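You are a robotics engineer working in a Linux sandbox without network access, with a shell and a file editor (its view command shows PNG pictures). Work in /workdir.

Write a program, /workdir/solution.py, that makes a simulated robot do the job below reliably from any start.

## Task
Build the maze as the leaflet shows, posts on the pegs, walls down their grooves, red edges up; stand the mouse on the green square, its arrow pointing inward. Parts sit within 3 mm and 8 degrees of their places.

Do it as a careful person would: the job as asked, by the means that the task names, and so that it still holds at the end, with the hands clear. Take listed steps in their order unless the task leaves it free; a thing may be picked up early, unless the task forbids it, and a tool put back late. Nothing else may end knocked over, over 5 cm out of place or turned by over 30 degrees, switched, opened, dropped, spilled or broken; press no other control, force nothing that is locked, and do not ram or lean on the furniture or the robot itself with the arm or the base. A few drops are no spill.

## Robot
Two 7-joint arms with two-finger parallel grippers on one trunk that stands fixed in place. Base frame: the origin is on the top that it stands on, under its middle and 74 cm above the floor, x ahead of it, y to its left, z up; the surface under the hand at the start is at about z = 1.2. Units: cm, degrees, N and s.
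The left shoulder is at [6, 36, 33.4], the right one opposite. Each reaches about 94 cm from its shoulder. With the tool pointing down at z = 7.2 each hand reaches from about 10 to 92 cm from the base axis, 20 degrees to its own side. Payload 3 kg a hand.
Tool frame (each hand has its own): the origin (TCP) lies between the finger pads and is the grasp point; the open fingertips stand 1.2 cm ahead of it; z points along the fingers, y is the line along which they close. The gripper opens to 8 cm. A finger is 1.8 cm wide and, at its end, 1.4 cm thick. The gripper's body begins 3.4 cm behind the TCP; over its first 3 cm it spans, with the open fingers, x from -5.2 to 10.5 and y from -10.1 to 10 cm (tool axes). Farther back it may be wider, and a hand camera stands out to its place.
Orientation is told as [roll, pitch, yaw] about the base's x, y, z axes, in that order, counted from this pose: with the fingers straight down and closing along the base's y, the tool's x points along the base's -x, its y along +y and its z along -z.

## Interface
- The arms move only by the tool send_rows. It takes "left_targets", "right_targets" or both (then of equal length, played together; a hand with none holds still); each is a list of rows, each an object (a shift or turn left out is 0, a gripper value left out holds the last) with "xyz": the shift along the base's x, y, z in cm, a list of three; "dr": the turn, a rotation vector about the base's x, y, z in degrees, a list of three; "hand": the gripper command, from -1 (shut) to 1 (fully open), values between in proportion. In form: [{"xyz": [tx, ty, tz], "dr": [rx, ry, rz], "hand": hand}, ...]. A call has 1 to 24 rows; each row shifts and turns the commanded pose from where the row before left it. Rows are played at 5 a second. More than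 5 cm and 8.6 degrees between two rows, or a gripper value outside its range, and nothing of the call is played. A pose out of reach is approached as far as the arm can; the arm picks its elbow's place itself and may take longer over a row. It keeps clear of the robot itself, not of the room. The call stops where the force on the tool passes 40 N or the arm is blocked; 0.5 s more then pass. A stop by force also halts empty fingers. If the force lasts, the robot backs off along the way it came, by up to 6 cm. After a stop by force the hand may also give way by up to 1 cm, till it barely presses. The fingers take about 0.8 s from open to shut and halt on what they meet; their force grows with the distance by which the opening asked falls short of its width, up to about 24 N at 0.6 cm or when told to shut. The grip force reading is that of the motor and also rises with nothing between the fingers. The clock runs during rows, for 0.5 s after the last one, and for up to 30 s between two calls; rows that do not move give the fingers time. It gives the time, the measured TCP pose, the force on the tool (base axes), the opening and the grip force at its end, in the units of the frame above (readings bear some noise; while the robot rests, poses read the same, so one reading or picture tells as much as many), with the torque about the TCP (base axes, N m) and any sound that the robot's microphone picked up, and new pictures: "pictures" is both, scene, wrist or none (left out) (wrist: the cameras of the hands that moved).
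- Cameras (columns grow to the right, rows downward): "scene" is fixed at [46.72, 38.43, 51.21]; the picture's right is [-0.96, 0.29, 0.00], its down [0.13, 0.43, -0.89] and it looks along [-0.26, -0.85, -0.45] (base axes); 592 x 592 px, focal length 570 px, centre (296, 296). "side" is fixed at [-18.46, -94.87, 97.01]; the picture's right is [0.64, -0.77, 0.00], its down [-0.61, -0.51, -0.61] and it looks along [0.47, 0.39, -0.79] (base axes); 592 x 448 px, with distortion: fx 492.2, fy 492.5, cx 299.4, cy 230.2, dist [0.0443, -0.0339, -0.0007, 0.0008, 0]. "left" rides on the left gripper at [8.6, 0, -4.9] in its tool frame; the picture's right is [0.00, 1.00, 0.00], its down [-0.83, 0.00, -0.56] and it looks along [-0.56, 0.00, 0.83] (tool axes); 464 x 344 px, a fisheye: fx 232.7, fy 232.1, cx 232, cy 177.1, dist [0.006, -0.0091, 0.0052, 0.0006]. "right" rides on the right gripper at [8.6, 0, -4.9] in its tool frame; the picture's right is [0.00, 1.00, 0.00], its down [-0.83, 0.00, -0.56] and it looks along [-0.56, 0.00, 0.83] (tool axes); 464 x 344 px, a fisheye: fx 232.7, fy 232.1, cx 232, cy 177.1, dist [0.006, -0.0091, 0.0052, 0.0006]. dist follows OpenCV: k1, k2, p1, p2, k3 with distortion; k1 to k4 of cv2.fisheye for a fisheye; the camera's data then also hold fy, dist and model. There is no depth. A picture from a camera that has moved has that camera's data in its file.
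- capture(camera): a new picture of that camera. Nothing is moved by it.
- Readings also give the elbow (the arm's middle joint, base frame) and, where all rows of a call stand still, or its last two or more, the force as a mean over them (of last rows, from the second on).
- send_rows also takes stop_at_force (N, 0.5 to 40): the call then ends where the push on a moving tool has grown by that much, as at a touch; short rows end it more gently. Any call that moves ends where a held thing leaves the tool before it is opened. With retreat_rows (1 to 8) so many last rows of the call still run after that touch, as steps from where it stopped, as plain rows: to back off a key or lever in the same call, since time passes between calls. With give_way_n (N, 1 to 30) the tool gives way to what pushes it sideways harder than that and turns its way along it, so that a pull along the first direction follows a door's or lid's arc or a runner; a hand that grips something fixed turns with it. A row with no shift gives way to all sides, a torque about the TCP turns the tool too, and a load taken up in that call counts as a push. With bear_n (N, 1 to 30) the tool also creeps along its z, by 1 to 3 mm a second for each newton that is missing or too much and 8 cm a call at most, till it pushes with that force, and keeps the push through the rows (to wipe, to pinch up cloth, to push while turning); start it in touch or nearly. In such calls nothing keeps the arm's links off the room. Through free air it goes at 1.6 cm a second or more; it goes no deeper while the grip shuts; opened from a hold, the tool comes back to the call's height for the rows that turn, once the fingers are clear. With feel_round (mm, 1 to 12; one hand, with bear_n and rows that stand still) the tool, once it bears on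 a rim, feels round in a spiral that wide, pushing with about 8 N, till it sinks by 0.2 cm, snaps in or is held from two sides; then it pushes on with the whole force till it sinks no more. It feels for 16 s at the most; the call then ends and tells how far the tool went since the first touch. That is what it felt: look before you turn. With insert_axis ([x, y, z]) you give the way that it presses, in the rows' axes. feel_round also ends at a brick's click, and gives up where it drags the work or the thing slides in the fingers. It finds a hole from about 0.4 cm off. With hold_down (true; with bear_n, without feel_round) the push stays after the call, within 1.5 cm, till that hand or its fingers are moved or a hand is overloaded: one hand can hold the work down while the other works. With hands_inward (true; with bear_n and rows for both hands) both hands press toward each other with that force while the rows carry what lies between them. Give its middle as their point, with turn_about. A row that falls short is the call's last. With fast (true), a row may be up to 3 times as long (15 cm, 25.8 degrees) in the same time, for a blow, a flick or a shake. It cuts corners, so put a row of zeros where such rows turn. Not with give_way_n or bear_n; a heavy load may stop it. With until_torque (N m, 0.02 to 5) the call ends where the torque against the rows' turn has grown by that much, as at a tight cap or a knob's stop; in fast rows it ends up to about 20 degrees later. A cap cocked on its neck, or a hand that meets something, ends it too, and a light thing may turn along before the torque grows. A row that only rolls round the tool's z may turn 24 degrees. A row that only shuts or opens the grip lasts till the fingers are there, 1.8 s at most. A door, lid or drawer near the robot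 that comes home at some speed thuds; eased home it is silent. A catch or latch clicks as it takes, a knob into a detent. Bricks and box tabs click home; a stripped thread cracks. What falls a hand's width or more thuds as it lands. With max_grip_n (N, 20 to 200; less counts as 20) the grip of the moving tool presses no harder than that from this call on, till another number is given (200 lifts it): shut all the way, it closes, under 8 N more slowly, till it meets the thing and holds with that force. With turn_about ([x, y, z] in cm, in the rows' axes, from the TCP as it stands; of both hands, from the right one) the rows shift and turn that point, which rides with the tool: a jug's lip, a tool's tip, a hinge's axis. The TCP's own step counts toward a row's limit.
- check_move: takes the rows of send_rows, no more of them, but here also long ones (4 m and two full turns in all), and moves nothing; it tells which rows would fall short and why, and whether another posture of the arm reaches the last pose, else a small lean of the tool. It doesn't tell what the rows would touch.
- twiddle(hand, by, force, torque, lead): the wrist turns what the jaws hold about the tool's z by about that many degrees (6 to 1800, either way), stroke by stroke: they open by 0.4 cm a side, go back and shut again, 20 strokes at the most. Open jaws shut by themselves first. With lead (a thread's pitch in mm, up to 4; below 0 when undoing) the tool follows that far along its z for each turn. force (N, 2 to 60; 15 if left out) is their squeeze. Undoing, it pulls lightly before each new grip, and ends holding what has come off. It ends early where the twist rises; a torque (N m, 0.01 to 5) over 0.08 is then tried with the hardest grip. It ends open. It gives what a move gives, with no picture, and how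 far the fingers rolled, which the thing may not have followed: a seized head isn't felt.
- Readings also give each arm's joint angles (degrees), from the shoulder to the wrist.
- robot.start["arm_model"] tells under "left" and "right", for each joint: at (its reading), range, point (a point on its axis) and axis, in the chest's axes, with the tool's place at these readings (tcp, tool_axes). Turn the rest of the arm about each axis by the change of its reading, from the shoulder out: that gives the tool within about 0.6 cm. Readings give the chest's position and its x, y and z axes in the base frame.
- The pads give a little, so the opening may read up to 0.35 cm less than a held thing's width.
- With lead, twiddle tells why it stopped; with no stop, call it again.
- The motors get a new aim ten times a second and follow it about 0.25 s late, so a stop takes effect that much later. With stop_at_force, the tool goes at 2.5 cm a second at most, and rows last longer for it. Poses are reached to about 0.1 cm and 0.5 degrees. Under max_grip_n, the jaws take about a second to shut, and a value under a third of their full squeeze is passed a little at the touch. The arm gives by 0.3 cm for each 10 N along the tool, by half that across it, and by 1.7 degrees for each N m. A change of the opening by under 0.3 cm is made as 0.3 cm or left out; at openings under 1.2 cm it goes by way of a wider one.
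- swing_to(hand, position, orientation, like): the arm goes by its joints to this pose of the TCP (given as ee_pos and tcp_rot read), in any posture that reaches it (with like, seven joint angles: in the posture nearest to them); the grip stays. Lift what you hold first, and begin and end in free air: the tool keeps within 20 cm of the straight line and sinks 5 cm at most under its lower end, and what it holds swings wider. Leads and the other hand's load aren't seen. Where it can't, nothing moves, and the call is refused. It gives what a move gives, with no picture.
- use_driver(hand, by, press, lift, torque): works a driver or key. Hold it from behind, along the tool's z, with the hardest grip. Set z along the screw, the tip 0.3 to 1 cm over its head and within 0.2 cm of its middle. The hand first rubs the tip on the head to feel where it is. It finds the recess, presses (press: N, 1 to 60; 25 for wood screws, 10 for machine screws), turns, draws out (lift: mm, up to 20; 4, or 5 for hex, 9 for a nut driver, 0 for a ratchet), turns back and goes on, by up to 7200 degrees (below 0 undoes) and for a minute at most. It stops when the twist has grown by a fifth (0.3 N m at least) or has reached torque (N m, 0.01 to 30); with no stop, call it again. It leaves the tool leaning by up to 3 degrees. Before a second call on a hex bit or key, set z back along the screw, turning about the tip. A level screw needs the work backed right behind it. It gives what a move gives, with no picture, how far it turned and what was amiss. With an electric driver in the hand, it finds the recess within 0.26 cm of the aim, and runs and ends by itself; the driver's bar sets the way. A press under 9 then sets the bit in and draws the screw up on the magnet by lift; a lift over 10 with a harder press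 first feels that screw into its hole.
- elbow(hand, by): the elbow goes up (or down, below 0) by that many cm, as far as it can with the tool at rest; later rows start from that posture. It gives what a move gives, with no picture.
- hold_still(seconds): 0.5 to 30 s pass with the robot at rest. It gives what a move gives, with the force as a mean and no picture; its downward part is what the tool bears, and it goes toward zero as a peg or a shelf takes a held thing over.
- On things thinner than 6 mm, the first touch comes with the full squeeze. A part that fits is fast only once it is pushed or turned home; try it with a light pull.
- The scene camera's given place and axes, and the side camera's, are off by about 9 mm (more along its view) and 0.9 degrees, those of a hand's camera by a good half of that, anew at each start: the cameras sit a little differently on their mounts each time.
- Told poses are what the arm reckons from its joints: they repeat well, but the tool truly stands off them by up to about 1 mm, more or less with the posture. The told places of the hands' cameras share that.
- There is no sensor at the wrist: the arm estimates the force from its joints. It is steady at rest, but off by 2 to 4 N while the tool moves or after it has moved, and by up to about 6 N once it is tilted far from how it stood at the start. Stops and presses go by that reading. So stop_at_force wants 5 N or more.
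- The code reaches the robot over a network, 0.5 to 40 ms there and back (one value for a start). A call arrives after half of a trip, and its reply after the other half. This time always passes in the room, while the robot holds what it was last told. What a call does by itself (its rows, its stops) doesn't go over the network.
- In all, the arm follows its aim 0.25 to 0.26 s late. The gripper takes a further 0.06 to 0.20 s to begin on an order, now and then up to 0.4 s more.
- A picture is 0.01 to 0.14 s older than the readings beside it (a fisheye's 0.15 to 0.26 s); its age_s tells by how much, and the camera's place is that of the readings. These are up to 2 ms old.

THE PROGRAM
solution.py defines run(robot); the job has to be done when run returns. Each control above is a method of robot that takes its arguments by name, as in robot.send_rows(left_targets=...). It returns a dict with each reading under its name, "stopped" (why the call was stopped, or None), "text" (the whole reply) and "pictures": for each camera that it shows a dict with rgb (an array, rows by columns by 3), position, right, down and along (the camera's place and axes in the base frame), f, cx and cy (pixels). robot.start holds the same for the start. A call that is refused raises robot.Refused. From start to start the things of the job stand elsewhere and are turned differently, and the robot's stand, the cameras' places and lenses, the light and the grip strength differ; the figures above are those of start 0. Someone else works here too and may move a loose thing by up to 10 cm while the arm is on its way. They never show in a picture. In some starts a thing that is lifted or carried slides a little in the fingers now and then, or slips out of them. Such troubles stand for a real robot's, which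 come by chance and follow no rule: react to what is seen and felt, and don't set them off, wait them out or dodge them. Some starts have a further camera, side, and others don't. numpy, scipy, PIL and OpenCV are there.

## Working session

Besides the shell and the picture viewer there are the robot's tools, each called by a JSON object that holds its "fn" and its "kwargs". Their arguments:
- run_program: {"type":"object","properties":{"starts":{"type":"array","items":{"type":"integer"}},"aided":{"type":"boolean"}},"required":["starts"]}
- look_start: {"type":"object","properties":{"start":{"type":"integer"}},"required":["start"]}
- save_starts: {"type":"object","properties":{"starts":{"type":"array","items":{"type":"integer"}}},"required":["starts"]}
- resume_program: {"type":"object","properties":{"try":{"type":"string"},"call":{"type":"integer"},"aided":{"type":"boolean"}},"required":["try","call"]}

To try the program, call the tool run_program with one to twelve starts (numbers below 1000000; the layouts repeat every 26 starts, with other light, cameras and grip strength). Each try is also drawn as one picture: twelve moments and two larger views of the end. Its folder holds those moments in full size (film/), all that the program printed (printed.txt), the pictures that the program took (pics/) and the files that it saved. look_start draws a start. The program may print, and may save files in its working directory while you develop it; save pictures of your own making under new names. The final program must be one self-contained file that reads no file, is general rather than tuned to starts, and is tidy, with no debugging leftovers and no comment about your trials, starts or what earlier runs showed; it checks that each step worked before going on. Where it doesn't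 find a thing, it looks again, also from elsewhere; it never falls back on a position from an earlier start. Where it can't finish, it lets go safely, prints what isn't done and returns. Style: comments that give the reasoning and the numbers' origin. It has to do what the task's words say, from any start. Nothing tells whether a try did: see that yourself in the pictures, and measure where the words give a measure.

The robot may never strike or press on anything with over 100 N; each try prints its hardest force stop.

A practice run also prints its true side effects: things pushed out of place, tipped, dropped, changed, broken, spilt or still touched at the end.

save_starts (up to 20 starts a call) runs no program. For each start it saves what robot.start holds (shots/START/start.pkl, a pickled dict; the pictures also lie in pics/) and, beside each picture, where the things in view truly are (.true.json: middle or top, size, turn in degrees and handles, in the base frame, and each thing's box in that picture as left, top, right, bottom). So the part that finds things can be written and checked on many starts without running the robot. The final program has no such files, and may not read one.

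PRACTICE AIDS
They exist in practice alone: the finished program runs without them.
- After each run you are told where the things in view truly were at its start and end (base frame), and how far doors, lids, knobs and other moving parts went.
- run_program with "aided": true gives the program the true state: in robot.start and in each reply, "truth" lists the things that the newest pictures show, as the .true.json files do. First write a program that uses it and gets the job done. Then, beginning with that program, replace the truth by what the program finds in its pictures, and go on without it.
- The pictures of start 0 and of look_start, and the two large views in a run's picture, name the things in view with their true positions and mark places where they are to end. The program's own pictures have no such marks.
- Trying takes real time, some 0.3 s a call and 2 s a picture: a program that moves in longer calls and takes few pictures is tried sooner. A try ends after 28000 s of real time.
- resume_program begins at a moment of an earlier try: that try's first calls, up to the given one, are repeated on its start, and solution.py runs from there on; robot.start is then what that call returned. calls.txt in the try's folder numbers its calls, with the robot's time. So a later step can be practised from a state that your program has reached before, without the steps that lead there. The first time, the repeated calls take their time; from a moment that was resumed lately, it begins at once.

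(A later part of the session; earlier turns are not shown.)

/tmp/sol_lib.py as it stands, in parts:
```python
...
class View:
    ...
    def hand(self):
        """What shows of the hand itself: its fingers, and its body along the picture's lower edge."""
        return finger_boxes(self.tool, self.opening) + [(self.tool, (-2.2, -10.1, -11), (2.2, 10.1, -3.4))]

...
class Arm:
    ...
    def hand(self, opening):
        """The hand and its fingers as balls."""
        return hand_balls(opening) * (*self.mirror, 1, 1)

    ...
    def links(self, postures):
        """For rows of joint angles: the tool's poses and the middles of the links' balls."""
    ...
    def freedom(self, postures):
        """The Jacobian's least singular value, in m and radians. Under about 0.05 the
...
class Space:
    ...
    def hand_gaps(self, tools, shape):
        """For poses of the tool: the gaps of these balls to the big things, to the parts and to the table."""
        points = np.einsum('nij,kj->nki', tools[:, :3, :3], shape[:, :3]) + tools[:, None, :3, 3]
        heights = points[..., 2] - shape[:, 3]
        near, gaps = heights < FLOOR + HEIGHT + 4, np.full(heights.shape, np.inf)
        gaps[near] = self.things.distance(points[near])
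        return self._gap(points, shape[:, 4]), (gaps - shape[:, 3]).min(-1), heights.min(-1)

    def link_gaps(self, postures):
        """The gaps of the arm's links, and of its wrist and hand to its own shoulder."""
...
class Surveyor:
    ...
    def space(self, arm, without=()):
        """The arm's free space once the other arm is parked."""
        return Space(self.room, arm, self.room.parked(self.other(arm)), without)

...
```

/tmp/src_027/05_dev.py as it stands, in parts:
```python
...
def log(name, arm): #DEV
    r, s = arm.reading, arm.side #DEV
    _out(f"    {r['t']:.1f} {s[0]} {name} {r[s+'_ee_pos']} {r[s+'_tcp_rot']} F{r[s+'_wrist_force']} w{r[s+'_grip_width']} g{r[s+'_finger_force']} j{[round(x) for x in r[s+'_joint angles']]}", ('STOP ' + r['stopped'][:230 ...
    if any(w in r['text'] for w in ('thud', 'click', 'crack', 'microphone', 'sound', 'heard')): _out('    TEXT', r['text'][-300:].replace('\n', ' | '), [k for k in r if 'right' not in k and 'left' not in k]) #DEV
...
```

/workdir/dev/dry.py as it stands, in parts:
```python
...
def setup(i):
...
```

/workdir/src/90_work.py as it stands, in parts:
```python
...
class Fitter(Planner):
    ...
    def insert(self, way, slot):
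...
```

```bash
cd /workdir && export OMP_NUM_THREADS=1 && cat > /tmp/t2.py <<'E'
import sys; sys.path.insert(0,'dev')
from dry import *
import re,glob
for f in sorted(glob.glob('runs/02[0-7]*/log.txt')):
    st=int(f.split('start')[1].split('/')[0]); P=None
    for l in open(f):
        m=re.match(r'\s*# REFUSED swing (\w+) (\[.*?\]) (\[.*?\]).* (\d)$',l)
        if m and m.group(4)=='0':
            P=P or setup(st%26)
            arm=P.arms[m.group(1)=='left']; sp=P.space(arm)
            a,b=np.array(eval(m.group(2))),np.array(eval(m.group(3)))
            q=np.linspace(a,b,5)
            print(f.split('/')[1],arm.side,b,sp.link_gaps(q).round(1),np.round(sp.hand_gaps(arm.links(q)[0],arm.hand(2))[0],1),arm.freedom(q).min().round(3))
E
python /tmp/t2.py
```

```text
020_start26 left [ -45.   28.   94.  166. -110.   86.  -31.] [ 1.   0.4 -0.2 -0.8 -1.4] [3.5 2.5 1.8 1.3 0.8] 0.065
020_start26 left [-11.   1.  68. 165. -94.  55. -15.] [ 0.6  0.3 -0.1 -0.4 -0.6] [0.6 1.7 2.9 3.5 2.8] 0.054
020_start26 left [ -3.   1.  61. 166. -93.  55. -13.] [ 0.4  0.1 -0.1 -0.4 -0.6] [3.9 3.5 3.1 2.7 2.4] 0.068
020_start26 left [ -2.   1.  60. 165. -95.  59. -12.] [0.4 0.3 0.2 0.2 0.1] [3.9 3.7 3.5 3.4 3.2] 0.073
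020_start26 left [ -2.  -2.  60. 165. -94.  54. -14.] [0.4 0.3 0.2 0.1 0. ] [3.9 3.9 3.8 3.8 3.7] 0.072
020_start26 left [ -3.   1.  61. 166. -93.  55. -13.] [ 0.4  0.1 -0.1 -0.4 -0.6] [3.9 3.5 3.1 2.7 2.4] 0.068
020_start26 left [ -3.   2.  59. 165. -94.  58. -13.] [0.4 0.3 0.2 0.2 0.1] [3.9 3.6 3.3 3.  2.7] 0.074
020_start26 right [-120.  -26.   76.  167. -124.  -31.   -6.] [1.3 1.1 0.9 0.8 0.6] [3.8 3.4 3.1 2.8 2.6] 0.07
020_start26 left [ 51.  66.  36.  63. -25.  48. -41.] [ 4.1  2.5  1.1 -0.1 -1.1] [7.5 6.8 6.4 4.7 2.8] 0.09
020_start26 right [  47.  -72.   29.  166. -154.   86.  -84.] [9.5 9.2 8.9 8.6 8.4] [10.3 10.2  9.3  8.2  6.9] 0.157
020_start28 left [ 30.  42.  52. 122. -45.  33. -27.] [3.7 3.8 3.9 4.1 4.2] [0.2 0.4 0.3 0.2 0.2] 0.179
020_start28 left [ 32.  40.  49. 121. -42.  33. -29.] [3.7 3.8 3.9 3.9 4. ] [-0.   0.   0.1  0.1  0.2] 0.179
020_start28 left [ 25.  48.  58. 121. -54.  38. -22.] [3.4 3.6 3.7 3.8 4. ] [0.4 0.2 0.1 0.1 0.2] 0.178
020_start28 left [ 24.  49.  59. 120. -55.  40. -21.] [4.  3.9 3.9 3.8 3.7] [0.2 0.2 0.1 0.1 0. ] 0.185
020_start28 left [ 23.  49.  60. 120. -54.  40. -21.] [4.  3.9 3.9 3.8 3.7] [0.2 0.2 0.1 0.1 0.1] 0.185
020_start28 left [ 23.  49.  60. 120. -54.  40. -22.] [4.  3.9 3.9 3.8 3.7] [0.3 0.2 0.2 0.2 0.1] 0.185
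020_start28 left [ 20.  56.  65. 119. -63.  45. -18.] [3.8 3.6 3.5 3.4 3.3] [ 0.2  0.  -0.1 -0.2 -0.3] 0.192
020_start28 left [ 18.  59.  67. 119. -67.  47. -16.] [3.7 3.7 3.6 3.6 3.6] [ 0.2  0.1 -0.  -0.1 -0.1] 0.191
020_start28 left [ 22.  52.  62. 120. -59.  42. -19.] [4.  3.9 3.8 3.7 3.6] [ 0.3  0.2  0.1  0.  -0. ] 0.19
020_start28 left [ 22.  53.  62. 120. -60.  42. -19.] [4.  3.9 3.9 3.8 3.7] [ 0.3  0.2  0.1  0.1 -0. ] 0.19
020_start28 left [ 22.  52.  61. 120. -59.  42. -19.] [4. 4. 4. 4. 4.] [0.3 0.3 0.3 0.3 0.3] 0.19
020_start28 left [ 22.  52.  61. 120. -59.  41. -19.] [4. 4. 4. 4. 4.] [0.3 0.3 0.2 0.1 0.1] 0.19
020_start28 left [ 22.  52.  61. 120. -59.  41. -19.] [4. 4. 4. 4. 4.] [0.3 0.3 0.2 0.1 0.1] 0.19
020_start28 left [ 22.  52.  61. 120. -60.  41. -18.] [4. 4. 4. 4. 4.] [0.3 0.3 0.2 0.1 0. ] 0.19
020_start28 right [  99.    6.  -40.  165. -162.  -22.   -1.] [6.7 5.8 4.9 4.  3.1] [ 2.4  1.7  0.9  0.1 -0.6] 0.056
020_start28 right [  89.    5.  -30.  164. -164.  -21.    2.] [4.7 4.6 4.6 4.6 4.6] [0.2 0.2 0.3 0.3 0.3] 0.066
020_start28 right [  90.    5.  -31.  164. -164.  -21.    2.] [4.7 4.6 4.6 4.5 4.5] [0.2 0.2 0.3 0.3 0.4] 0.065
020_start28 right [  91.    5.  -31.  164. -164.  -22.    2.] [4.7 4.7 4.6 4.6 4.5] [0.1 0.1 0.2 0.2 0.2] 0.068
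020_start28 right [  93.    5.  -34.  164. -164.  -21.    1.] [4.7 4.6 4.4 4.3 4.1] [0.1 0.1 0.2 0.3 0.3] 0.061
020_start28 right [  91.    6.  -32.  164. -164.  -22.    2.] [4.7 4.6 4.6 4.5 4.4] [ 0.1  0.  -0.  -0.1 -0.1] 0.068
020_start28 right [  93.    6.  -34.  164. -164.  -22.    1.] [4.7 4.6 4.4 4.3 4.2] [ 0.1  0.  -0.  -0.1 -0.1] 0.065
020_start28 right [  93.    6.  -34.  164. -164.  -22.    1.] [4.7 4.6 4.4 4.3 4.2] [ 0.1  0.  -0.  -0.1 -0.1] 0.065
020_start28 right [  98.    6.  -39.  164. -162.  -22.   -1.] [4.7 4.5 4.2 4.  3.7] [0.1 0.1 0.1 0.1 0.2] 0.058
020_start42 right [ 55.  25.  29. 129.  17.  39.  56.] [7.2 7.  6.8 6.6 5.6] [ 2.   1.1  0.4 -0.  -0.1] 0.185
020_start42 right [ 59.  23.  24. 129.  21.  40.  53.] [6.2 6.2 6.2 6.2 6.2] [0.1 0.1 0.1 0.1 0.1] 0.192
020_start42 right [ 61.  23.  23. 129.  22.  40.  53.] [6.2 6.  5.9 5.7 5.6] [-0.1 -0.1 -0.1 -0.1 -0.1] 0.191
020_start42 right [ 66.  23.  18. 129.  25.  40.  51.] [6.7 6.4 6.1 5.8 5.5] [0.7 0.6 0.4 0.3 0.1] 0.201
020_start42 left [ 84.  49. -74. 162.  44.  90. -37.] [3.5 3.5 3.6 3.7 3.7] [-0.3 -0.2 -0.   0.1  0.2] 0.11
020_start42 left [ 83.  42. -73. 163.  37.  84. -31.] [3.5 3.5 3.5 3.5 3.5] [-0.3 -0.3 -0.2 -0.2 -0.1] 0.107
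020_start42 left [ 84.  40. -72. 163.  33.  82. -29.] [3.8 3.7 3.6 3.5 3.5] [ 0.3  0.2  0.  -0.1 -0.3] 0.103
020_start42 left [ 70.   7. -15. 166. -17.  69.  -7.] [7.5 7.3 7.2 7.  6.8] [ 0.6  0.4  0.2 -0.1 -0.3] 0.162
020_start42 left [ 16.   6.  41. 168. -25.  69.   0.] [5.3 5.  4.6 4.2 3.9] [ 0.3  0.1 -0.2 -0.4 -0.7] 0.093
020_start42 left [ 144.  -51. -104.  163.  -55.   99.   30.] [2.1 1.8 1.7 1.5 1.4] [ 3.1  2.3  1.5  0.7 -0.2] 0.112
020_start42 left [ 142.  -60. -105.  162.  -58.  106.   34.] [1.4 1.4 1.5 1.5 1.6] [-0.1 -0.2 -0.3 -0.4 -0.5] 0.124
020_start42 left [ 143.  -54. -103.  163.  -56.  102.   31.] [1.4 1.3 1.3 1.3 1.3] [-0.1 -0.1 -0.2 -0.2 -0.2] 0.124
020_start42 left [ 142.  -56. -103.  162.  -56.  104.   32.] [1.4 1.5 1.6 1.7 1.8] [-0.1 -0.   0.   0.1  0.2] 0.124
020_start42 left [ 142.  -56. -103.  162.  -56.  104.   32.] [1.4 1.5 1.6 1.7 1.8] [-0.1 -0.   0.   0.1  0.2] 0.124
020_start42 left [ 141.  -60. -104.  162.  -58.  107.   34.] [1.4 1.4 1.5 1.5 1.6] [-0.1 -0.1 -0.2 -0.2 -0.2] 0.124
020_start42 right [ 45.  44.  31. 107.  78.  35.  42.] [7.3 6.4 5.6 4.8 4.1] [5.1 4.  2.7 1.3 0.1] 0.169
020_start42 right [ 34.  51.  45. 108.  66.  26.  46.] [4.5 4.4 4.4 4.3 4.3] [ 0.4  0.1 -0.1 -0.4 -0.6] 0.157
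020_start42 right [ 29.  55.  51. 107.  58.  22.  50.] [3.8 3.9 4.1 4.2 4.3] [ 0.5  0.3  0.2  0.  -0.1] 0.151
020_start42 right [ 25.  56.  55. 105.  62.  25.  52.] [5.3 5.1 4.9 4.7 4.6] [1.3 1.2 1.1 0.9 0.8] 0.155
020_start42 right [ 25.  57.  55. 106.  60.  24.  53.] [5.5 5.3 5.1 5.  4.8] [1.8 1.4 1.  0.6 0.3] 0.155
020_start42 right [ 24.  58.  56. 106.  59.  24.  53.] [5.5 5.4 5.3 5.2 5. ] [1.8 1.4 1.1 0.7 0.4] 0.155
020_start42 right [ 24.  58.  56. 106.  58.  23.  54.] [5.5 5.4 5.3 5.2 5. ] [1.8 1.5 1.2 1.  0.7] 0.155
020_start42 right [ 23.  61.  59. 107.  62.  16.  49.] [4.6 4.5 4.5 4.4 4.4] [0.2 0.2 0.2 0.3 0.3] 0.146
020_start42 right [ 23.  61.  59. 107.  61.  17.  50.] [4.6 4.5 4.5 4.4 4.4] [ 0.2  0.2  0.1  0.  -0. ] 0.148
020_start42 right [ 17.  73.  71. 112.  66.  -8.  36.] [3.1 3.2 3.3 3.4 3.5] [0.4 0.4 0.3 0.3 0.3] 0.083
020_start42 right [ 17.  72.  72. 110.  75.  -4.  32.] [2.7 2.7 2.7 2.7 2.7] [-0.5 -0.6 -0.6 -0.7 -0.7] 0.068
020_start42 right [ 17.  72.  71. 110.  74.  -4.  33.] [2.7 2.8 2.9 3.1 3.2] [-0.5 -0.4 -0.3 -0.2 -0. ] 0.068
020_start42 right [ 16.  72.  71. 111.  70.  -5.  36.] [3.  3.2 3.4 3.6 3.8] [0.  0.3 0.5 0.8 1. ] 0.071
020_start42 right [ 16.  73.  71. 114.  57.  -7.  46.] [4.1 4.2 4.2 4.2 4.3] [0.2 0.2 0.2 0.1 0.1] 0.105
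020_start42 right [ 16.  74.  71. 115.  53.  -8.  48.] [4.1 4.2 4.3 4.4 4.6] [ 0.2  0.1 -0.  -0.2 -0.3] 0.105
020_start42 left [-19.   7.  44. 166. -10.  69.   4.] [7.  6.7 6.4 6.  5.7] [ 2.4  1.7  1.   0.3 -0.3] 0.095
020_start42 left [-29.   9.  52. 165. -13.  70.   6.] [5.7 5.6 5.5 5.5 5.4] [-0.   0.   0.1  0.1  0.2] 0.081
020_start42 left [-64. -32. 107. 165.  26.  75. -29.] [3.9 3.8 3.7 3.6 3.6] [ 2.4  1.6  0.9  0.1 -0.7] 0.07
020_start42 left [-63. -34. 107. 164.  29.  77. -31.] [3.9 3.8 3.8 3.8 3.7] [-0.2 -0.2 -0.2 -0.2 -0.1] 0.087
020_start42 left [-62. -36. 107. 164.  29.  77. -32.] [3.8 3.8 3.7 3.7 3.5] [-0.3 -0.3 -0.3 -0.3 -0.2] 0.087
020_start42 left [-59.  22.  77. 164. -24.  78.  17.] [2.  2.2 2.4 2.6 2.9] [0.3 0.3 0.2 0.2 0.1] 0.035
020_start42 left [-59.  31.  73. 164. -32.  79.  25.] [2.9 3.  3.1 3.4 3.7] [ 0.5  0.2 -0.1 -0.3 -0.5] 0.044
020_start42 left [-56.  17.  76. 164. -19.  77.  13.] [2.9 2.8 2.8 2.8 2.7] [0.5 0.4 0.4 0.3 0.2] 0.044
020_start42 left [-57.  20.  75. 164. -22.  78.  15.] [2.9 2.8 2.8 2.8 2.8] [ 0.5  0.3  0.1 -0.1 -0.2] 0.044
020_start42 left [-53.  16.  75. 164. -19.  76.  12.] [2.9 2.9 3.  3.  3.1] [0.5 0.5 0.5 0.4 0.4] 0.044
020_start42 left [-51.  17.  75. 164. -21.  77.  13.] [3. 3. 3. 3. 3.] [0.5 0.4 0.3 0.2 0.1] 0.045
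020_start42 left [-52.  17.  75. 164. -20.  77.  13.] [3.  3.  3.  2.9 2.9] [0.5 0.4 0.3 0.2 0.1] 0.045
020_start42 left [-51.  19.  75. 164. -23.  78.  14.] [3. 3. 3. 3. 3.] [ 0.5  0.3  0.1 -0.1 -0.2] 0.045
020_start42 left [-49.  39.  74. 163. -41.  86.  28.] [4.4 4.2 3.8 3.4 3. ] [ 0.7  0.3 -0.1 -0.4 -0.7] 0.092
020_start42 left [-51.  43.  74. 162. -44.  89.  31.] [3.3 3.2 3.2 3.2 3.1] [ 0.8  0.6  0.3  0.  -0.2] 0.099
020_start42 left [-50.  44.  75. 162. -45.  90.  31.] [3.4 3.3 3.2 3.1 3. ] [ 0.6  0.4  0.3  0.1 -0. ] 0.099
020_start42 left [-49.  41.  75. 162. -43.  88.  29.] [3.4 3.3 3.3 3.3 3.2] [0.6 0.5 0.4 0.3 0.2] 0.099
020_start42 left [-50.  44.  74. 162. -45.  90.  31.] [3.4 3.3 3.2 3.1 3. ] [ 0.6  0.4  0.1 -0.1 -0.3] 0.099
020_start42 left [-77. -10. 123. 166.  -1.  68. -10.] [3.1 3.3 3.5 3.8 4.1] [ 0.6  0.5  0.3  0.  -0.3] 0.041
020_start42 right [ 63.  35.  17. 113. 157.  26.  -1.] [4.  3.2 2.5 2.  1.6] [ 2.8  1.7  0.9  0.5 -0.7] 0.184
020_start42 right [ 65.  35.  14. 113. 156.  26.   1.] [2. 2. 2. 2. 2.] [0.3 0.4 0.4 0.4 0.5] 0.183
020_start42 right [ 55.  37.  24. 112. 158.  24.  -7.] [3.8 3.3 2.9 2.5 2.1] [2.1 1.5 1.1 0.8 0.3] 0.184
020_start42 right [ 74.  34.   6. 114. 155.  28.   7.] [3.1 2.7 2.3 2.1 1.8] [ 1.3  1.   0.8  0.3 -0.5] 0.185
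020_start42 right [ 81.  33.  -2. 115. 154.  30.  12.] [1.7 1.8 1.9 2.  2.2] [0.3 0.3 0.4 0.4 0.5] 0.185
020_start42 right [ 83.  34.  -4. 115. 154.  30.  13.] [2.  2.2 2.3 2.4 2.5] [0.2 0.3 0.5 0.6 0.7] 0.186
020_start42 right [ 81.  34.  -2. 115. 154.  30.  11.] [2.  2.2 2.3 2.4 2.5] [0.2 0.3 0.4 0.5 0.7] 0.186
020_start42 right [ 84.  34.  -4. 115. 154.  31.  13.] [2.  2.1 2.1 2.2 2.2] [ 0.2  0.  -0.2 -0.4 -0.5] 0.186
020_start42 right [ 84.  34.  -4. 115. 154.  31.  13.] [2.  2.1 2.1 2.2 2.2] [ 0.2  0.  -0.2 -0.4 -0.5] 0.186
020_start42 right [ 90.  34. -10. 115. 153.  32.  17.] [2.  2.  2.  2.  1.9] [ 0.2 -0.  -0.2 -0.5 -0.7] 0.186
020_start42 right [ 74.  41.  -6. 100.  93.  59.  38.] [4.1 4.1 4.  4.  3.9] [1.3 1.5 1.4 1.2 0.9] 0.183
020_start42 right [ 62.  42.   8. 100.  84.  53.  41.] [4.6 4.6 4.6 4.6 4.6] [1.9 1.8 1.6 1.4 1.3] 0.179
020_start42 right [ 59.  43.  12. 100.  79.  51.  42.] [4.1 4.2 4.3 4.4 4.5] [0.4 0.5 0.7 0.8 1. ] 0.176
020_start42 right [54. 44. 20. 98. 69. 43. 52.] [2.1 2.3 2.4 2.5 2.7] [1.2 1.1 1.1 1.  1. ] 0.165
020_start42 right [ 32.  63.  46. 101.  22.  32.  78.] [8.2 7.5 6.8 6.6 6.9] [ 1.  -0.2 -0.5 -1.1 -1. ] 0.164
020_start42 right [ 26.  62.  53. 101.  31.  35.  69.] [6.8 6.7 6.6 6.6 6.5] [ 0.4  0.2  0.  -0.1 -0.3] 0.161
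020_start42 right [ 25.  63.  54. 100.  29.  35.  71.] [6.8 6.8 6.8 6.8 6.8] [0.4 0.4 0.4 0.4 0.4] 0.161
020_start42 right [ 26.  62.  54. 101.  30.  34.  70.] [6.8 6.6 6.3 6.  5.7] [ 0.4  0.1 -0.2 -0.5 -0.8] 0.161
020_start42 right [ 25.  63.  54. 101.  28.  34.  71.] [6.8 6.8 6.8 6.8 6.8] [0.4 0.3 0.2 0.2 0.1] 0.161
020_start42 right [ 25.  63.  54. 101.  27.  34.  71.] [6.8 6.8 6.8 6.8 6.8] [0.4 0.3 0.3 0.2 0.2] 0.161
020_start42 right [ 40.  44.  39. 112.  35.  22. 108.] [3.  3.  3.  3.1 3.2] [0.9 0.7 0.5 0.4 0.2] 0.161
020_start42 left [-54.  26.  84. 168. -43.  75.   6.] [2.2 1.8 1.3 0.9 0.6] [1.6 1.3 1.1 0.8 0.5] 0.055
020_start42 left [-55.  30.  92. 171. -47.  76.  10.] [ 0.6  0.2 -0.2 -0.5 -0.9] [ 0.2 -0.1 -0.2 -0.3 -0.3] 0.051
020_start42 left [-54.  24.  86. 169. -42.  74.   5.] [0.6 0.5 0.5 0.4 0.3] [0.2 0.1 0.1 0.1 0. ] 0.051
020_start42 left [-54.  26.  86. 169. -44.  75.   6.] [2.2 1.6 1.1 0.5 0.1] [-0.2 -0.1 -0.   0.   0.1] 0.024
020_start42 left [-54.  42.  85. 166. -50.  89.  15.] [2.1 1.8 1.4 1.  0.6] [2.2 1.8 1.4 1.  0.6] 0.091
020_start42 left [-54.  43.  85. 168. -53.  88.  16.] [ 0.9  0.5  0.1 -0.3 -0.7] [ 1.2  0.8  0.5  0.1 -0.2] 0.087
020_start42 left [-42.  31.  98. 164. -61.  92.   3.] [1.6 1.4 1.3 1.1 0.9] [5.4 5.1 4.7 4.4 4. ] 0.075
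020_start42 left [-44.  35.  96. 165. -61.  93.   6.] [1.2 1.  0.8 0.6 0.4] [4.4 4.  3.6 3.2 2.7] 0.077
020_start42 left [-47.  35.  96. 166. -59.  91.   7.] [0.7 0.5 0.4 0.3 0.1] [2.7 2.5 2.3 2.1 1.9] 0.072
020_start42 left [-48.  44.  92. 166. -62.  96.  12.] [ 0.6  0.3  0.  -0.2 -0.4] [2.1 2.  1.8 1.6 1.3] 0.072
020_start42 left [-54.  33.  97. 168. -54.  84.   8.] [ 0.4  0.3  0.2  0.  -0.1] [1.1 1.1 1.1 1.1 1.1] 0.064
020_start42 left [-55.  43.  92. 168. -57.  90.  14.] [ 0.7  0.3 -0.1 -0.5 -0.8] [1.7 1.5 1.3 1.  0.7] 0.07
020_start42 left [-58.  44.  92. 169. -55.  89.  15.] [ 0.2 -0.1 -0.5 -0.8 -1. ] [0.6 0.7 0.7 0.7 0.7] 0.067
020_start42 left [-56.  62.  83. 168. -63. 101.  25.] [ 0.4 -0.4 -1.  -1.5 -1.8] [ 0.7  0.9  0.7  0.3 -0.1] 0.068
020_start42 left [-62.  32. 100. 170. -47.  80.   8.] [0.4 0.3 0.3 0.2 0.2] [0.7 0.8 1.  1.1 1.2] 0.068
020_start42 left [-62.  38.  97. 170. -50.  84.  11.] [ 0.5  0.3  0.  -0.2 -0.5] [1.2 1.2 1.2 1.2 1.1] 0.073
020_start42 left [-63.  39.  97. 170. -50.  85.  11.] [ 0.5  0.3  0.  -0.2 -0.5] [1.  1.1 1.1 1.  0.9] 0.073
020_start42 left [-60.  51.  91. 169. -56.  94.  18.] [ 0.5  0.  -0.4 -0.9 -1.2] [1.  1.  0.9 0.7 0.5] 0.075
020_start42 left [-64.  40.  98. 170. -49.  86.  11.] [ 0.5  0.3  0.1 -0.1 -0.3] [1.  1.  1.  0.8 0.7] 0.073
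020_start42 left [-62.  52.  92. 169. -55.  95.  18.] [ 0.8  0.3 -0.2 -0.7 -1. ] [0.8 0.8 0.7 0.6 0.4] 0.077
020_start42 left [-63.  53.  92. 169. -55.  96.  18.] [ 0.4 -0.  -0.4 -0.8 -1. ] [0.1 0.2 0.3 0.3 0.3] 0.076
020_start42 left [-58.  76.  80. 167. -67. 113.  30.] [ 0.4 -0.5 -1.2 -1.7 -1.7] [-0.1  0.1  0.1 -0.2 -0.6] 0.077
020_start42 left [-68.  38. 101. 171. -46.  85.   9.] [ 0.4  0.3  0.2  0.1 -0. ] [-0.1 -0.1 -0.1 -0.1 -0.1] 0.077
020_start42 left [-67.  46.  98. 170. -50.  91.  13.] [ 0.5  0.2  0.  -0.2 -0.4] [0.1 0.2 0.2 0.3 0.3] 0.081
020_start42 left [-69.  47.  99. 170. -50.  92.  13.] [ 0.6  0.3  0.1 -0.1 -0.3] [0.  0.2 0.3 0.4 0.5] 0.082
020_start42 left [-65.  61.  91. 169. -57. 103.  20.] [ 1.1  0.4 -0.3 -0.8 -1.3] [ 0.8  0.7  0.4  0.1 -0.2] 0.087
020_start42 left [-70.  48.  99. 170. -50.  93.  12.] [ 0.6  0.3  0.1 -0.1 -0.3] [-0.1  0.   0.1  0.3  0.3] 0.082
020_start42 left [-67.  62.  92. 169. -57. 104.  20.] [ 0.8  0.2 -0.4 -0.9 -1.3] [ 0.1  0.2  0.2  0.1 -0. ] 0.089
020_start42 left [-67.  62.  92. 169. -57. 105.  20.] [ 0.9  0.3 -0.3 -0.8 -1.3] [ 0.6  0.4  0.3  0.1 -0.1] 0.085
020_start42 left [-61.  91.  77. 166. -72. 127.  35.] [ 0.5 -0.6 -1.4 -1.7 -1.5] [-0.   0.2  0.2 -0.1 -0.6] 0.084
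020_start42 right [ 25.  64.  65. 118.  45. -22.  83.] [3.5 3.5 3.4 3.4 3.5] [ 2.7  2.   1.3  0.6 -0.2] 0.118
020_start42 right [ 26.  63.  63. 118.  44. -20.  84.] [3.5 3.6 3.6 3.7 3.8] [ 0.7  0.6  0.4  0.1 -0.3] 0.133
020_start42 right [ 26.  63.  64. 118.  43. -21.  86.] [3.8 3.8 3.7 3.6 3.6] [ 0.2 -0.1 -0.3 -0.6 -0.8] 0.134
020_start42 right [ 25.  65.  66. 117.  49. -23.  78.] [3.1 3.1 3.  3.  2.9] [ 0.3  0.2  0.2  0.  -0.1] 0.123
020_start42 right [ 24.  62.  64. 117.  45. -18.  89.] [2.5 2.8 3.  3.3 3.5] [0.  0.3 0.4 0.5 0.6] 0.12
020_start42 right [ 25.  63.  65. 117.  46. -19.  86.] [2.5 2.7 2.8 2.9 3. ] [ 0.3  0.1 -0.1 -0.4 -0.6] 0.122
< truncated lines 140-269 >
.... 147.  31.  -3.] [1.9 1.7 1.6 1.5 1.4] [-0.2 -0.3 -0.3 -0.4 -1.2] 0.113
021_start0 left [ 22. -18. -60. 171. 149.  38. -14.] [2.6 2.2 1.8 1.6 1.5] [-1.4 -1.8 -2.4 -3.  -3.8] 0.084
021_start21 left [ 33. -33. -83. 162. 162. -29.   4.] [0.5 0.5 0.4 0.4 0.4] [-2.3 -2.4 -2.3 -2.3 -2.2] 0.088
021_start21 left [ 32. -34. -82. 162. 159. -29.   4.] [0.6 0.6 0.6 0.6 0.6] [-2.4 -2.4 -2.3 -2.3 -2.3] 0.093
021_start21 left [ 33. -34. -82. 162. 160. -29.   5.] [0.5 0.5 0.5 0.5 0.5] [-2.3 -2.3 -2.2 -2.2 -2.1] 0.091
021_start21 left [ 33. -34. -82. 162. 159. -29.   6.] [0.4 0.5 0.5 0.5 0.6] [-2.5 -2.4 -2.4 -2.3 -2.3] 0.088
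021_start21 left [ 33. -34. -83. 162. 160. -29.   6.] [0.4 0.4 0.5 0.5 0.5] [-2.3 -2.3 -2.3 -2.3 -2.3] 0.09
021_start21 left [ 33. -35. -82. 163. 159. -29.   9.] [0.4 0.3 0.2 0.1 0. ] [-2.3 -2.3 -2.3 -2.3 -2.3] 0.09
021_start21 left [ 34. -37. -81. 163. 155. -30.  14.] [1.5 1.2 0.9 0.6 0.3] [-3.1 -2.9 -2.6 -2.2 -2.2] 0.1
021_start21 left [ 34. -40. -80. 164. 151. -31.  19.] [0.7 0.5 0.4 0.2 0.1] [-3.  -3.1 -2.9 -2.3 -2.2] 0.106
021_start21 left [-121.  -56.   88.  165.  -54.  -18.   21.] [1.8 1.5 1.3 1.  0.8] [-3.4 -3.8 -4.3 -4.8 -5.2] 0.087
021_start21 left [-118.  -58.   88.  166.  -63.  -17.   22.] [ 0.9  0.5  0.  -0.4 -0.7] [-4.9 -5.3 -5.7 -6.  -6.3] 0.068
021_start21 left [-113.  -58.   90.  169.  -60.  -15.   12.] [ 0.4 -0.1 -0.7 -1.2 -1.7] [-6.4 -6.6 -6.9 -7.1 -7.2] 0.07
021_start21 left [-116.  -55.   92.  170.  -45.  -16.    4.] [ 0.4  0.3  0.1 -0.  -0.2] [-6.4 -6.6 -6.8 -6.9 -7.1] 0.09
021_start21 left [-117.  -58.   93.  169.  -50.  -17.    7.] [ 0.4  0.2  0.  -0.1 -0.3] [-7.1 -7.2 -7.4 -7.5 -7.7] 0.088
021_start21 left [-118.  -61.   94.  169.  -51.  -18.    6.] [-0.  -0.1 -0.2 -0.3 -0.4] [-7.5 -7.6 -7.7 -7.5 -7.4] 0.088
021_start21 left [-118.  -64.   95.  168.  -60.  -19.   12.] [-0.  -0.3 -0.6 -0.8 -1. ] [-7.7 -7.8 -7.9 -8.  -7.8] 0.074
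021_start21 left [-118.  -64.   98.  170.  -52.  -19.    4.] [ 0.1 -0.1 -0.3 -0.5 -0.7] [-7.8 -7.6 -7.8 -8.  -8.3] 0.086
021_start21 left [-119.  -68.   98.  169.  -61.  -21.   11.] [ 0.1 -0.3 -0.7 -1.  -1.4] [-8.1 -8.3 -8.3 -8.1 -7.8] 0.072
021_start21 left [-119.  -63.  100.  171.  -48.  -16.   -1.] [ 0.1 -0.  -0.1 -0.3 -0.4] [-8.1 -8.3 -8.1 -8.  -7.8] 0.09
021_start21 left [-119.  -65.  101.  170.  -52.  -15.    3.] [ 0.3  0.1 -0.1 -0.2 -0.4] [-8.3 -8.4 -8.1 -7.8 -7.6] 0.087
021_start21 left [-119.  -67.  102.  170.  -52.  -13.    3.] [ 0.4  0.2  0.  -0.2 -0.3] [-7.4 -7.5 -7.7 -7.8 -7.9] 0.088
021_start21 left [-119.  -70.  103.  168.  -60.  -12.   10.] [ 0.5  0.2 -0.  -0.2 -0.4] [-7.8 -8.1 -8.3 -8.5 -8.7] 0.076
021_start21 left [-116.  -69.  104.  171.  -52.  -14.   -1.] [ 0.2 -0.  -0.2 -0.4 -0.5] [-8.2 -8.3 -8.5 -8.7 -8.8] 0.086
021_start21 left [-115.  -72.  104.  170.  -59.  -15.    2.] [ 0.1 -0.2 -0.5 -0.8 -1. ] [-8.6 -8.8 -8.7 -8.5 -8.3] 0.075
021_start21 left [-113.  -74.  105.  171.  -61.  -15.    0.] [-0.1 -0.5 -0.9 -1.3 -1.6] [-8.4 -8.4 -8.6 -8.7 -8.7] 0.069
021_start21 left [-114.  -72.  109.  166.  -65.   11.    6.] [0.8 0.7 0.6 0.5 0.4] [-8.  -7.7 -8.2 -8.  -7.6] 0.082
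021_start21 left [-112.  -72.  104.  166.  -64.   16.    3.] [0.5 0.4 0.3 0.2 0.1] [-7.8 -6.9 -6.6 -5.6 -4.7] 0.093
021_start21 left [-109.  -75.   99.  167.  -59.   19.   -3.] [ 0.7  0.5  0.3  0.1 -0.1] [-4.4 -3.4 -2.4 -1.3 -0.3] 0.107
021_start21 left [-107.  -73.   93.  166.  -63.   27.   -2.] [ 0.6  0.2 -0.  -0.3 -0.5] [-0.2  0.7  0.7  0.4  0.3] 0.116
021_start21 left [-104.  -81.   90.  167.  -51.   27.  -12.] [0.6 0.5 0.4 0.3 0.3] [0.7 0.8 0.8 0.8 0.5] 0.126
021_start21 left [-102.  -79.   84.  167.  -54.   34.  -13.] [ 1.   0.6  0.3 -0.1 -0.4] [0.5 0.4 0.3 0.3 0.4] 0.133
021_start21 left [-100.  -82.   80.  167.  -50.   38.  -18.] [1.2 0.8 0.5 0.3 0. ] [-0.1  0.   0.3  0.7  1.2] 0.14
021_start21 left [-98. -75.  72. 166. -59.  48. -14.] [ 0.9  0.4  0.  -0.3 -0.5] [1.1 1.6 2.2 2.9 3.6] 0.143
021_start21 left [ 120.  -79.  -76.  170.  -65.  102. -168.] [ 0.2 -0.3 -0.8 -1.3 -1.8] [8.  7.9 7.4 6.9 6.4] 0.141
021_start21 left [ 128.  -80.  -79.  172.  -72.  107. -170.] [-1.  -1.7 -2.4 -3.1 -3.7] [5.8 5.3 4.9 4.6 4.3] 0.119
021_start21 left [ -34.   70.   90.  164.  -75.  113. -173.] [ 1.4  0.9  0.3 -0.2 -0.6] [2.6 2.7 2.8 2.9 3.1] 0.145
021_start21 left [ -47.   54.  102.  170.  -64.   92. -179.] [ 0.4 -0.2 -0.7 -1.3 -1.8] [2.7 2.6 2.7 2.8 2.9] 0.071
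021_start21 left [ -51.   84.   99.  172.  -73.  110. -169.] [ 0.1 -1.1 -2.1 -3.1 -3.9] [2.9 3.6 3.8 3.9 4.1] 0.093
021_start21 left [ 115.  -78.  -66.  169.  -73.  108. -168.] [ 0.1 -0.3 -0.6 -1.  -1.3] [3.2 3.4 3.9 4.2 4.8] 0.139
021_start21 left [ 120.  -78.  -72.  171.  -72.  106. -170.] [-0.9 -1.3 -1.8 -2.2 -2.6] [5.2 5.9 6.8 6.9 6.3] 0.133
021_start21 left [ 130.  -88.  -82.  172.  -75.  114. -168.] [-0.9 -1.8 -2.7 -3.5 -4.2] [6.8 6.2 5.5 4.9 4. ] 0.117
021_start21 left [ -35.   67.   91.  164.  -74.  109. -174.] [ 0.9  0.5  0.2 -0.2 -0.6] [2.9 2.9 3.  3.  3.2] 0.139
021_start21 left [ 121.  -74.  -69.  168.  -74.  109. -172.] [ 1.6  0.9  0.2 -0.5 -1.2] [2.2 1.9 2.8 4.2 5.8] 0.144
021_start21 left [ 129.  -84.  -81.  172.  -73.  110. -169.] [-0.6 -1.4 -2.3 -3.1 -3.9] [5.4 7.  6.  5.  4.1] 0.135
021_start21 left [108.  -1. -65. 166. -78.  30. -14.] [ 2.7  1.9  1.1  0.4 -0.3] [ 0.2  0.1 -0.1 -0.2 -0.3] 0.064
021_start21 left [ 90.  14. -54. 166. -86.  21.  -9.] [0.9 0.7 0.5 0.3 0.1] [-3.2 -3.5 -3.7 -3.9 -4.1] 0.077
021_start21 left [ 94.  19. -59. 166. -88.  17.  -7.] [ 0.6  0.3  0.  -0.2 -0.5] [-4.3 -4.4 -4.3 -4.3 -4.3] 0.067
021_start21 left [ 84.  20. -53. 167. -93.  19.  -5.] [ 0.9  0.5  0.1 -0.3 -0.6] [-4.3 -4.4 -4.3 -4.4 -4.4] 0.068
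021_start21 left [ 89.  26. -60. 167. -95.  15.  -4.] [ 0.3 -0.1 -0.6 -1.  -1.3] [-4.4 -4.7 -4.8 -4.6 -4.9] 0.058
021_start21 left [ 84.  28. -57. 167. -98.  16.  -3.] [ 0.5  0.1 -0.4 -0.8 -1.1] [-4.4 -5.1 -5.3 -5.4 -5.9] 0.06
021_start21 left [100.  39. -74. 167. -99.   5.   0.] [ 0.4 -0.5 -1.3 -1.9 -2.3] [-5.9 -6.  -6.8 -7.2 -7.8] 0.04
021_start21 left [  57.   18.  -40.  169. -105.   30.   -6.] [-0.3 -0.3 -0.4 -0.5 -0.5] [-7.8 -7.8 -7.7 -7.4 -7. ] 0.083
021_start21 left [ 103.   -0.  -60.  166. -130.   26.   -6.] [1.2 1.1 0.9 0.8 0.7] [ 0.5  0.3  0.1 -0.1 -0.3] 0.047
021_start21 left [ 108.    1.  -68.  166. -129.   23.  -10.] [1.  0.8 0.6 0.5 0.4] [ 0.  -0.2 -0.3 -0.5 -0.6] 0.031
021_start21 left [ 105.    2.  -69.  166. -129.   21.  -15.] [1.  0.8 0.6 0.5 0.4] [-0.3 -0.5 -0.6 -0.7 -0.7] 0.028
021_start21 left [ 117.    3.  -84.  166. -128.   18.  -19.] [0.8 0.5 0.3 0.2 0.4] [-0.4 -0.6 -0.7 -0.7 -0.6] 0.007
021_start21 left [ 19. -36.  59. 167. -54.  -6.  -1.] [ 1.4  1.   0.6  0.2 -0.1] [2.4 2.1 1.9 1.7 1.6] 0.057
021_start21 left [ 15. -41.  64. 167. -62.  -6.   2.] [ 4.8  2.9  1.2 -0.2 -1. ] [1.2 1.1 0.9 0.9 1.1] 0.04
021_start21 left [ 27. -36.  53. 166. -85.   5.  14.] [ 3.8  2.7  1.7  0.7 -0.2] [1.  1.2 1.2 1.3 1.4] 0.04
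021_start21 left [  9. -50.  72. 169. -79.  -7.   7.] [ 2.3  0.6 -0.9 -2.2 -3.2] [1.4 1.6 1.8 2.2 2.8] 0.027
021_start21 left [  32.  -33.   50.  169. -100.   17.   14.] [ 1.5  1.   0.6  0.1 -0.3] [2.9 3.  3.2 3.4 3.6] 0.068
021_start21 left [  20.  -45.   63.  170. -104.    8.   16.] [ 1.   0.3 -0.4 -1.1 -1.7] [4.  4.2 4.4 4.8 5.3] 0.053
021_start21 left [  21.  -48.   63.  172. -107.   10.   12.] [ 0.5 -0.2 -0.9 -1.6 -2.2] [5.  5.2 5.2 5.4 5.9] 0.058
021_start21 left [  39.  -33.   42.  172. -105.   24.    8.] [ 0.5  0.4  0.2  0.1 -0.1] [5.  5.2 5.3 5.4 5.6] 0.08
021_start21 left [  33.  -38.   49.  172. -107.   19.   10.] [ 0.8  0.4  0.1 -0.3 -0.7] [5.3 5.4 5.6 5.6 5.7] 0.073
021_start21 left [  33.  -40.   49.  172. -108.   19.   10.] [ 0.5  0.2 -0.  -0.3 -0.5] [5.9 5.8 5.8 5.8 5.8] 0.074
021_start21 left [  20.  -48.   63.  171. -109.   10.   15.] [ 0.6  0.  -0.5 -1.1 -1.6] [5.  5.2 5.4 5.8 6.3] 0.062
021_start21 left [  12.  -52.   56.  167. -103.    2.   22.] [0.6 0.5 0.4 0.3 0.2] [7.3 7.1 7.  6.8 6.7] 0.043
021_start21 left [   9.  -54.   61.  167. -106.    1.   23.] [ 4.3  3.2  2.1  1.  -0. ] [6.7 6.7 6.7 6.7 6.7] 0.048
021_start21 left [   4.  -59.   72.  168. -110.   -3.   25.] [ 2.8  1.8  0.8 -0.2 -1.1] [6.9 7.  7.  7.1 7.2] 0.053
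021_start21 left [   0.  -63.   80.  165. -123.   -7.   40.] [2.1 1.8 1.6 1.3 1.1] [7.3 7.4 7.4 7.5 7.6] 0.091
021_start21 left [  -2.  -65.   84.  167. -122.   -8.   36.] [ 1.3  0.9  0.5  0.2 -0.2] [7.9 8.1 7.9 7.5 7.1] 0.086
021_start21 left [  -1.  -65.   83.  166. -123.   -7.   39.] [0.6 0.6 0.5 0.5 0.4] [8. 8. 8. 8. 8.] 0.089
021_start21 left [  -1.  -67.   83.  166. -121.   -6.   39.] [0.9 0.7 0.5 0.4 0.2] [7.8 7.8 7.9 8.  8.1] 0.084
021_start21 left [  -2.  -66.   84.  166. -121.   -7.   38.] [0.9 0.7 0.5 0.3 0.1] [7.8 7.9 8.  8.1 7.9] 0.084
021_start21 left [  -2.  -66.   84.  166. -122.   -7.   38.] [0.9 0.7 0.6 0.4 0.2] [7.8 7.9 8.  8.1 7.9] 0.087
021_start21 left [ 19.  -7.  76. 162.  75. -26. -80.] [-1.5 -1.8 -2.1 -2.3 -2.5] [7.3 6.9 6.5 6.  5.6] 0.039
021_start21 left [ 19. -10.  81. 164.  77. -22. -77.] [-1.4 -2.2 -3.  -3.8 -4.5] [4.7 4.3 3.9 3.4 2.8] 0.037
021_start21 left [ 22.   1.  84. 160.  99. -28. -97.] [-0.8 -2.5 -4.  -5.4 -6.4] [ 2.5  1.9  1.3  0.5 -0.5] 0.021
021_start21 left [ 26. -17.  85. 168.  82.  -8. -70.] [ 1.5  0.8  0.2 -0.4 -1. ] [ 0.  -0.6 -1.3 -1.8 -1.8] 0.022
021_start21 left [ 26.  -6.  89. 164. 103. -16. -90.] [ 2.   0.6 -0.7 -1.9 -2.9] [-2.  -1.8 -1.6 -0.9 -0.2] 0.017
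021_start21 left [ 33.  -0.  88. 165. 106. -18. -90.] [ 2.2  3.3  2.1  0.8 -0.3] [-0.1 -0.2 -0.3 -0.7 -1.5] 0.009
021_start21 left [  26.   17.   98.  156.  146.  -31. -130.] [ 2.1  3.5  1.  -1.4 -3.8] [-1.3 -1.6 -0.7  1.4  4.1] 0.014
021_start21 left [  33.    6.   91.  160.  131.  -22. -112.] [-0.1 -0.6 -1.  -1.4 -1.9] [0.1 0.4 0.7 1.  1.2] 0.016
021_start21 left [  28.   13.   96.  159.  136.  -28. -119.] [-0.2 -0.8 -1.4 -1.9 -2.5] [1.3 1.7 2.2 2.6 3. ] 0.034
021_start21 left [  26.   15.   97.  155.  150.  -30. -135.] [-0.9 -1.5 -2.4 -3.6 -4.7] [2.2 2.7 3.2 3.6 3.9] 0.048
021_start21 left [  29.   19.   97.  160.  128.  -32. -109.] [-0.9 -1.  -1.  -1.1 -1.1] [2.2 2.3 2.5 2.6 2.8] 0.059
021_start21 left [  29.   19.   97.  160.  128.  -32. -110.] [-0.9 -1.  -1.  -1.1 -1.1] [2.2 2.3 2.5 2.6 2.8] 0.059
023_start57 left [109.  26. -24. 134. -26.   1.  33.] [ 0.5 -0.3 -1.  -1.6 -2.3] [1.  1.4 2.1 1.6 1.2] 0.129
023_start57 left [ 88.  27. -13. 118.  63.  44.  57.] [2.4 2.3 2.2 2.1 2. ] [2.5 2.2 2.  1.8 1.6] 0.204
023_start57 left [  64.   31.   20.  139.   -4.  -20. -147.] [ 2.3  0.9 -0.4 -1.7 -3. ] [2.2 1.7 1.2 1.2 1.6] 0.141
023_start63 right [ 44.  60.  42.  70. -40.  64. -92.] [2.  1.7 1.3 1.  0.7] [5.9 5.8 5.7 5.7 5.6] 0.107
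023_start63 right [ 37.  55.  47.  84. -44.  60.  12.] [1.  1.1 1.2 1.3 1.3] [2.9 3.  3.1 3.1 3.1] 0.135
023_start63 right [ 38.  55.  46.  84. -44.  59.  20.] [0.6 0.7 0.7 0.8 0.9] [2.  2.1 2.2 2.4 2.6] 0.136
023_start63 right [ 37.  56.  49.  84. -46.  61.  29.] [1.3 1.  0.7 0.4 0.1] [2.8 2.5 2.2 1.9 1.6] 0.136
023_start63 right [ 39.  54.  45.  85. -42.  59.  35.] [0.8 0.5 0.3 0.2 0.2] [1.9 1.6 1.5 1.5 1.8] 0.138
023_start63 right [ 54.  53.  24.  80. -26.  51. -26.] [3.8 2.8 1.9 1.  0. ] [7.8 6.5 5.3 4.1 2.9] 0.127
023_start63 left [-97.  27.  85. 162. -63.  31. -27.] [1.3 1.2 1.2 1.2 1.2] [11.7 12.4 13.1 13.3 13.4] 0.067
023_start75 left [ 42. -31. -73. 170. -67.  36. -42.] [ 1.9  1.   0.1 -0.9 -1.7] [13.2 12.4 11.6 10.7  9.7] 0.079
023_start75 left [ 45. -37. -86. 172. -76.  38. -40.] [-0.1 -1.4 -2.6 -3.6 -4.5] [10.   9.3  8.6  7.8  6.8] 0.071
023_start75 left [-117.   30.   84.  164.  -77.   41.  -44.] [ 1.3  0.8  0.2 -0.3 -0.8] [7.1 7.5 7.4 7.4 7.4] 0.066
023_start75 left [-97.  18.  65. 171. -59.  27. -53.] [ 1.8  0.5 -0.8 -1.9 -2.9] [7.8 5.8 5.  4.7 3.8] 0.036
023_start75 left [ 33. -33. -72. 168. -68.  37. -45.] [ 1.2  0.7  0.1 -0.4 -0.9] [8.8 8.9 8.8 8.8 8.9] 0.086
023_start75 left [ 36. -32. -76. 171. -69.  35. -44.] [ 0.1 -0.6 -1.3 -2.  -2.7] [9.3 9.3 9.4 9.5 8.9] 0.074
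023_start75 left [ 45. -37. -86. 172. -76.  38. -40.] [-0.2 -1.5 -2.7 -3.7 -4.5] [9.6 9.1 8.5 7.7 6.8] 0.07
023_start75 left [-112.   26.   76.  162.  -80.   20.  -44.] [2.  1.5 1.1 0.7 0.2] [7.8 7.6 7.4 7.3 7.2] 0.053
023_start75 left [-119.   30.   82.  165.  -79.   26.  -43.] [ 0.1 -0.3 -0.7 -1.1 -1.4] [7.1 7.3 7.4 7.5 7.5] 0.064
023_start75 left [-103.   31.   81.  162.  -89.   40.  -43.] [0.1 0.1 0.1 0.  0. ] [ 7.1  7.8  8.7  9.6 10.7] 0.077
023_start75 left [-119.   40.   81.  163.  -87.   34.  -41.] [ 0.1 -0.1 -0.2 -0.3 -0.5] [7.1 7.2 7.3 7.4 7.6] 0.087
023_start75 right [ 37.  72.  63.  66. -64.  70.  42.] [3.1 2.5 1.9 1.4 0.9] [5.  5.4 5.4 5.1 4.8] 0.104
023_start75 right [ 35.  70.  63.  68. -64.  68.  38.] [2.8 2.6 2.4 2.3 2.2] [5.9 5.9 5.9 5.8 5.7] 0.108
023_start75 right [ 34.  77.  71.  67. -73.  74.  41.] [2.  1.8 1.6 1.5 1.4] [4.9 4.8 4.7 4.7 4.6] 0.109
023_start75 right [ 33.  78.  74.  67. -76.  75.  41.] [2.  1.9 1.9 1.9 1.8] [4.9 4.9 4.9 5.  5. ] 0.109
023_start75 right [ 33.  79.  75.  67. -77.  76.  41.] [2.  1.9 1.8 1.7 1.6] [4.9 4.9 4.8 4.8 4.8] 0.11
023_start75 right [ 33.  79.  75.  67. -77.  76.  19.] [2.  1.9 1.8 1.7 1.6] [4.9 4.6 4.4 4.3 4.3] 0.11
023_start75 right [ 33.  78.  74.  67. -76.  75.  19.] [2.  1.9 1.9 1.9 1.8] [4.9 4.6 4.4 4.3 4.2] 0.109
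023_start75 right [ 33.  79.  75.  67. -77.  76.  19.] [2.  1.9 1.8 1.7 1.6] [4.9 4.6 4.4 4.3 4.3] 0.11
023_start75 right [ 33.  78.  74.  67. -76.  75.  19.] [2.  1.9 1.9 1.9 1.8] [4.9 4.6 4.4 4.3 4.2] 0.109
027_start94 left [ 79.  26. -83. 165.  28.  81. -20.] [2.5 2.4 2.2 2.  1.9] [ 0.2  0.1  0.  -0.   0. ] 0.061
027_start94 left [ 77.  21. -82. 165.  25.  79. -16.] [2.4 2.3 2.3 2.2 2.2] [0.2 0.2 0.1 0.1 0.1] 0.052
027_start94 left [ 77.  21. -82. 165.  25.  79. -16.] [2.3 2.3 2.3 2.2 2.2] [0.3 0.3 0.2 0.1 0.1] 0.052
027_start94 left [ 81.  33. -82. 165.  33.  84. -25.] [2.  1.9 1.9 1.9 1.8] [ 0.6  0.4  0.1 -0.1 -0.4] 0.081
027_start94 left [ 106.  -27.  -80.  172.  -65.   30. -181.] [ 0.8 -0.2 -1.1 -2.1 -3. ] [14.3 13.1 11.9 10.8  9.7] 0.063
027_start96 left [ 44.  45.  34.  87. -29.  57. -34.] [2.2 2.2 2.1 2.1 2.1] [4.  4.1 4.2 4.3 4.4] 0.139
027_start97 right [  4.   5.  34. 165. 162. -21.  -3.] [6.1 5.5 4.9 4.4 3.8] [-0.2 -0.1  0.   0.1  0.1] 0.059
027_start97 right [  7.   5.  30. 165. 163. -21.  -5.] [4.6 4.5 4.4 4.3 4.2] [-0.1 -0.1 -0.   0.   0. ] 0.065
027_start97 right [  8.   5.  28. 165. 164. -21.  -6.] [4.6 4.6 4.5 4.4 4.4] [-0.1 -0.1 -0.1 -0.1 -0.1] 0.069
027_start97 right [  7.   5.  30. 165. 163. -21.  -5.] [4.6 4.5 4.4 4.3 4.2] [-0.1 -0.1 -0.   0.   0. ] 0.065
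027_start97 right [  7.   5.  30. 165. 163. -21.  -5.] [4.6 4.5 4.4 4.3 4.2] [-0.1 -0.1 -0.   0.   0. ] 0.065
027_start97 right [  3.   5.  34. 165. 162. -21.  -3.] [4.6 4.4 4.2 4.  3.8] [-0.1 -0.   0.   0.1  0.2] 0.06
027_start97 right [ 71. -25. -69. 168. 131. -31.  18.] [0.2 0.2 0.2 0.2 0.2] [3.7 3.5 3.3 3.1 2.9] 0.078
027_start97 left [ 32.  58.  55.  89. -30.  66.  72.] [7.6 5.7 3.8 2.  0.1] [7.5 6.1 5.  3.3 1.2] 0.142
```

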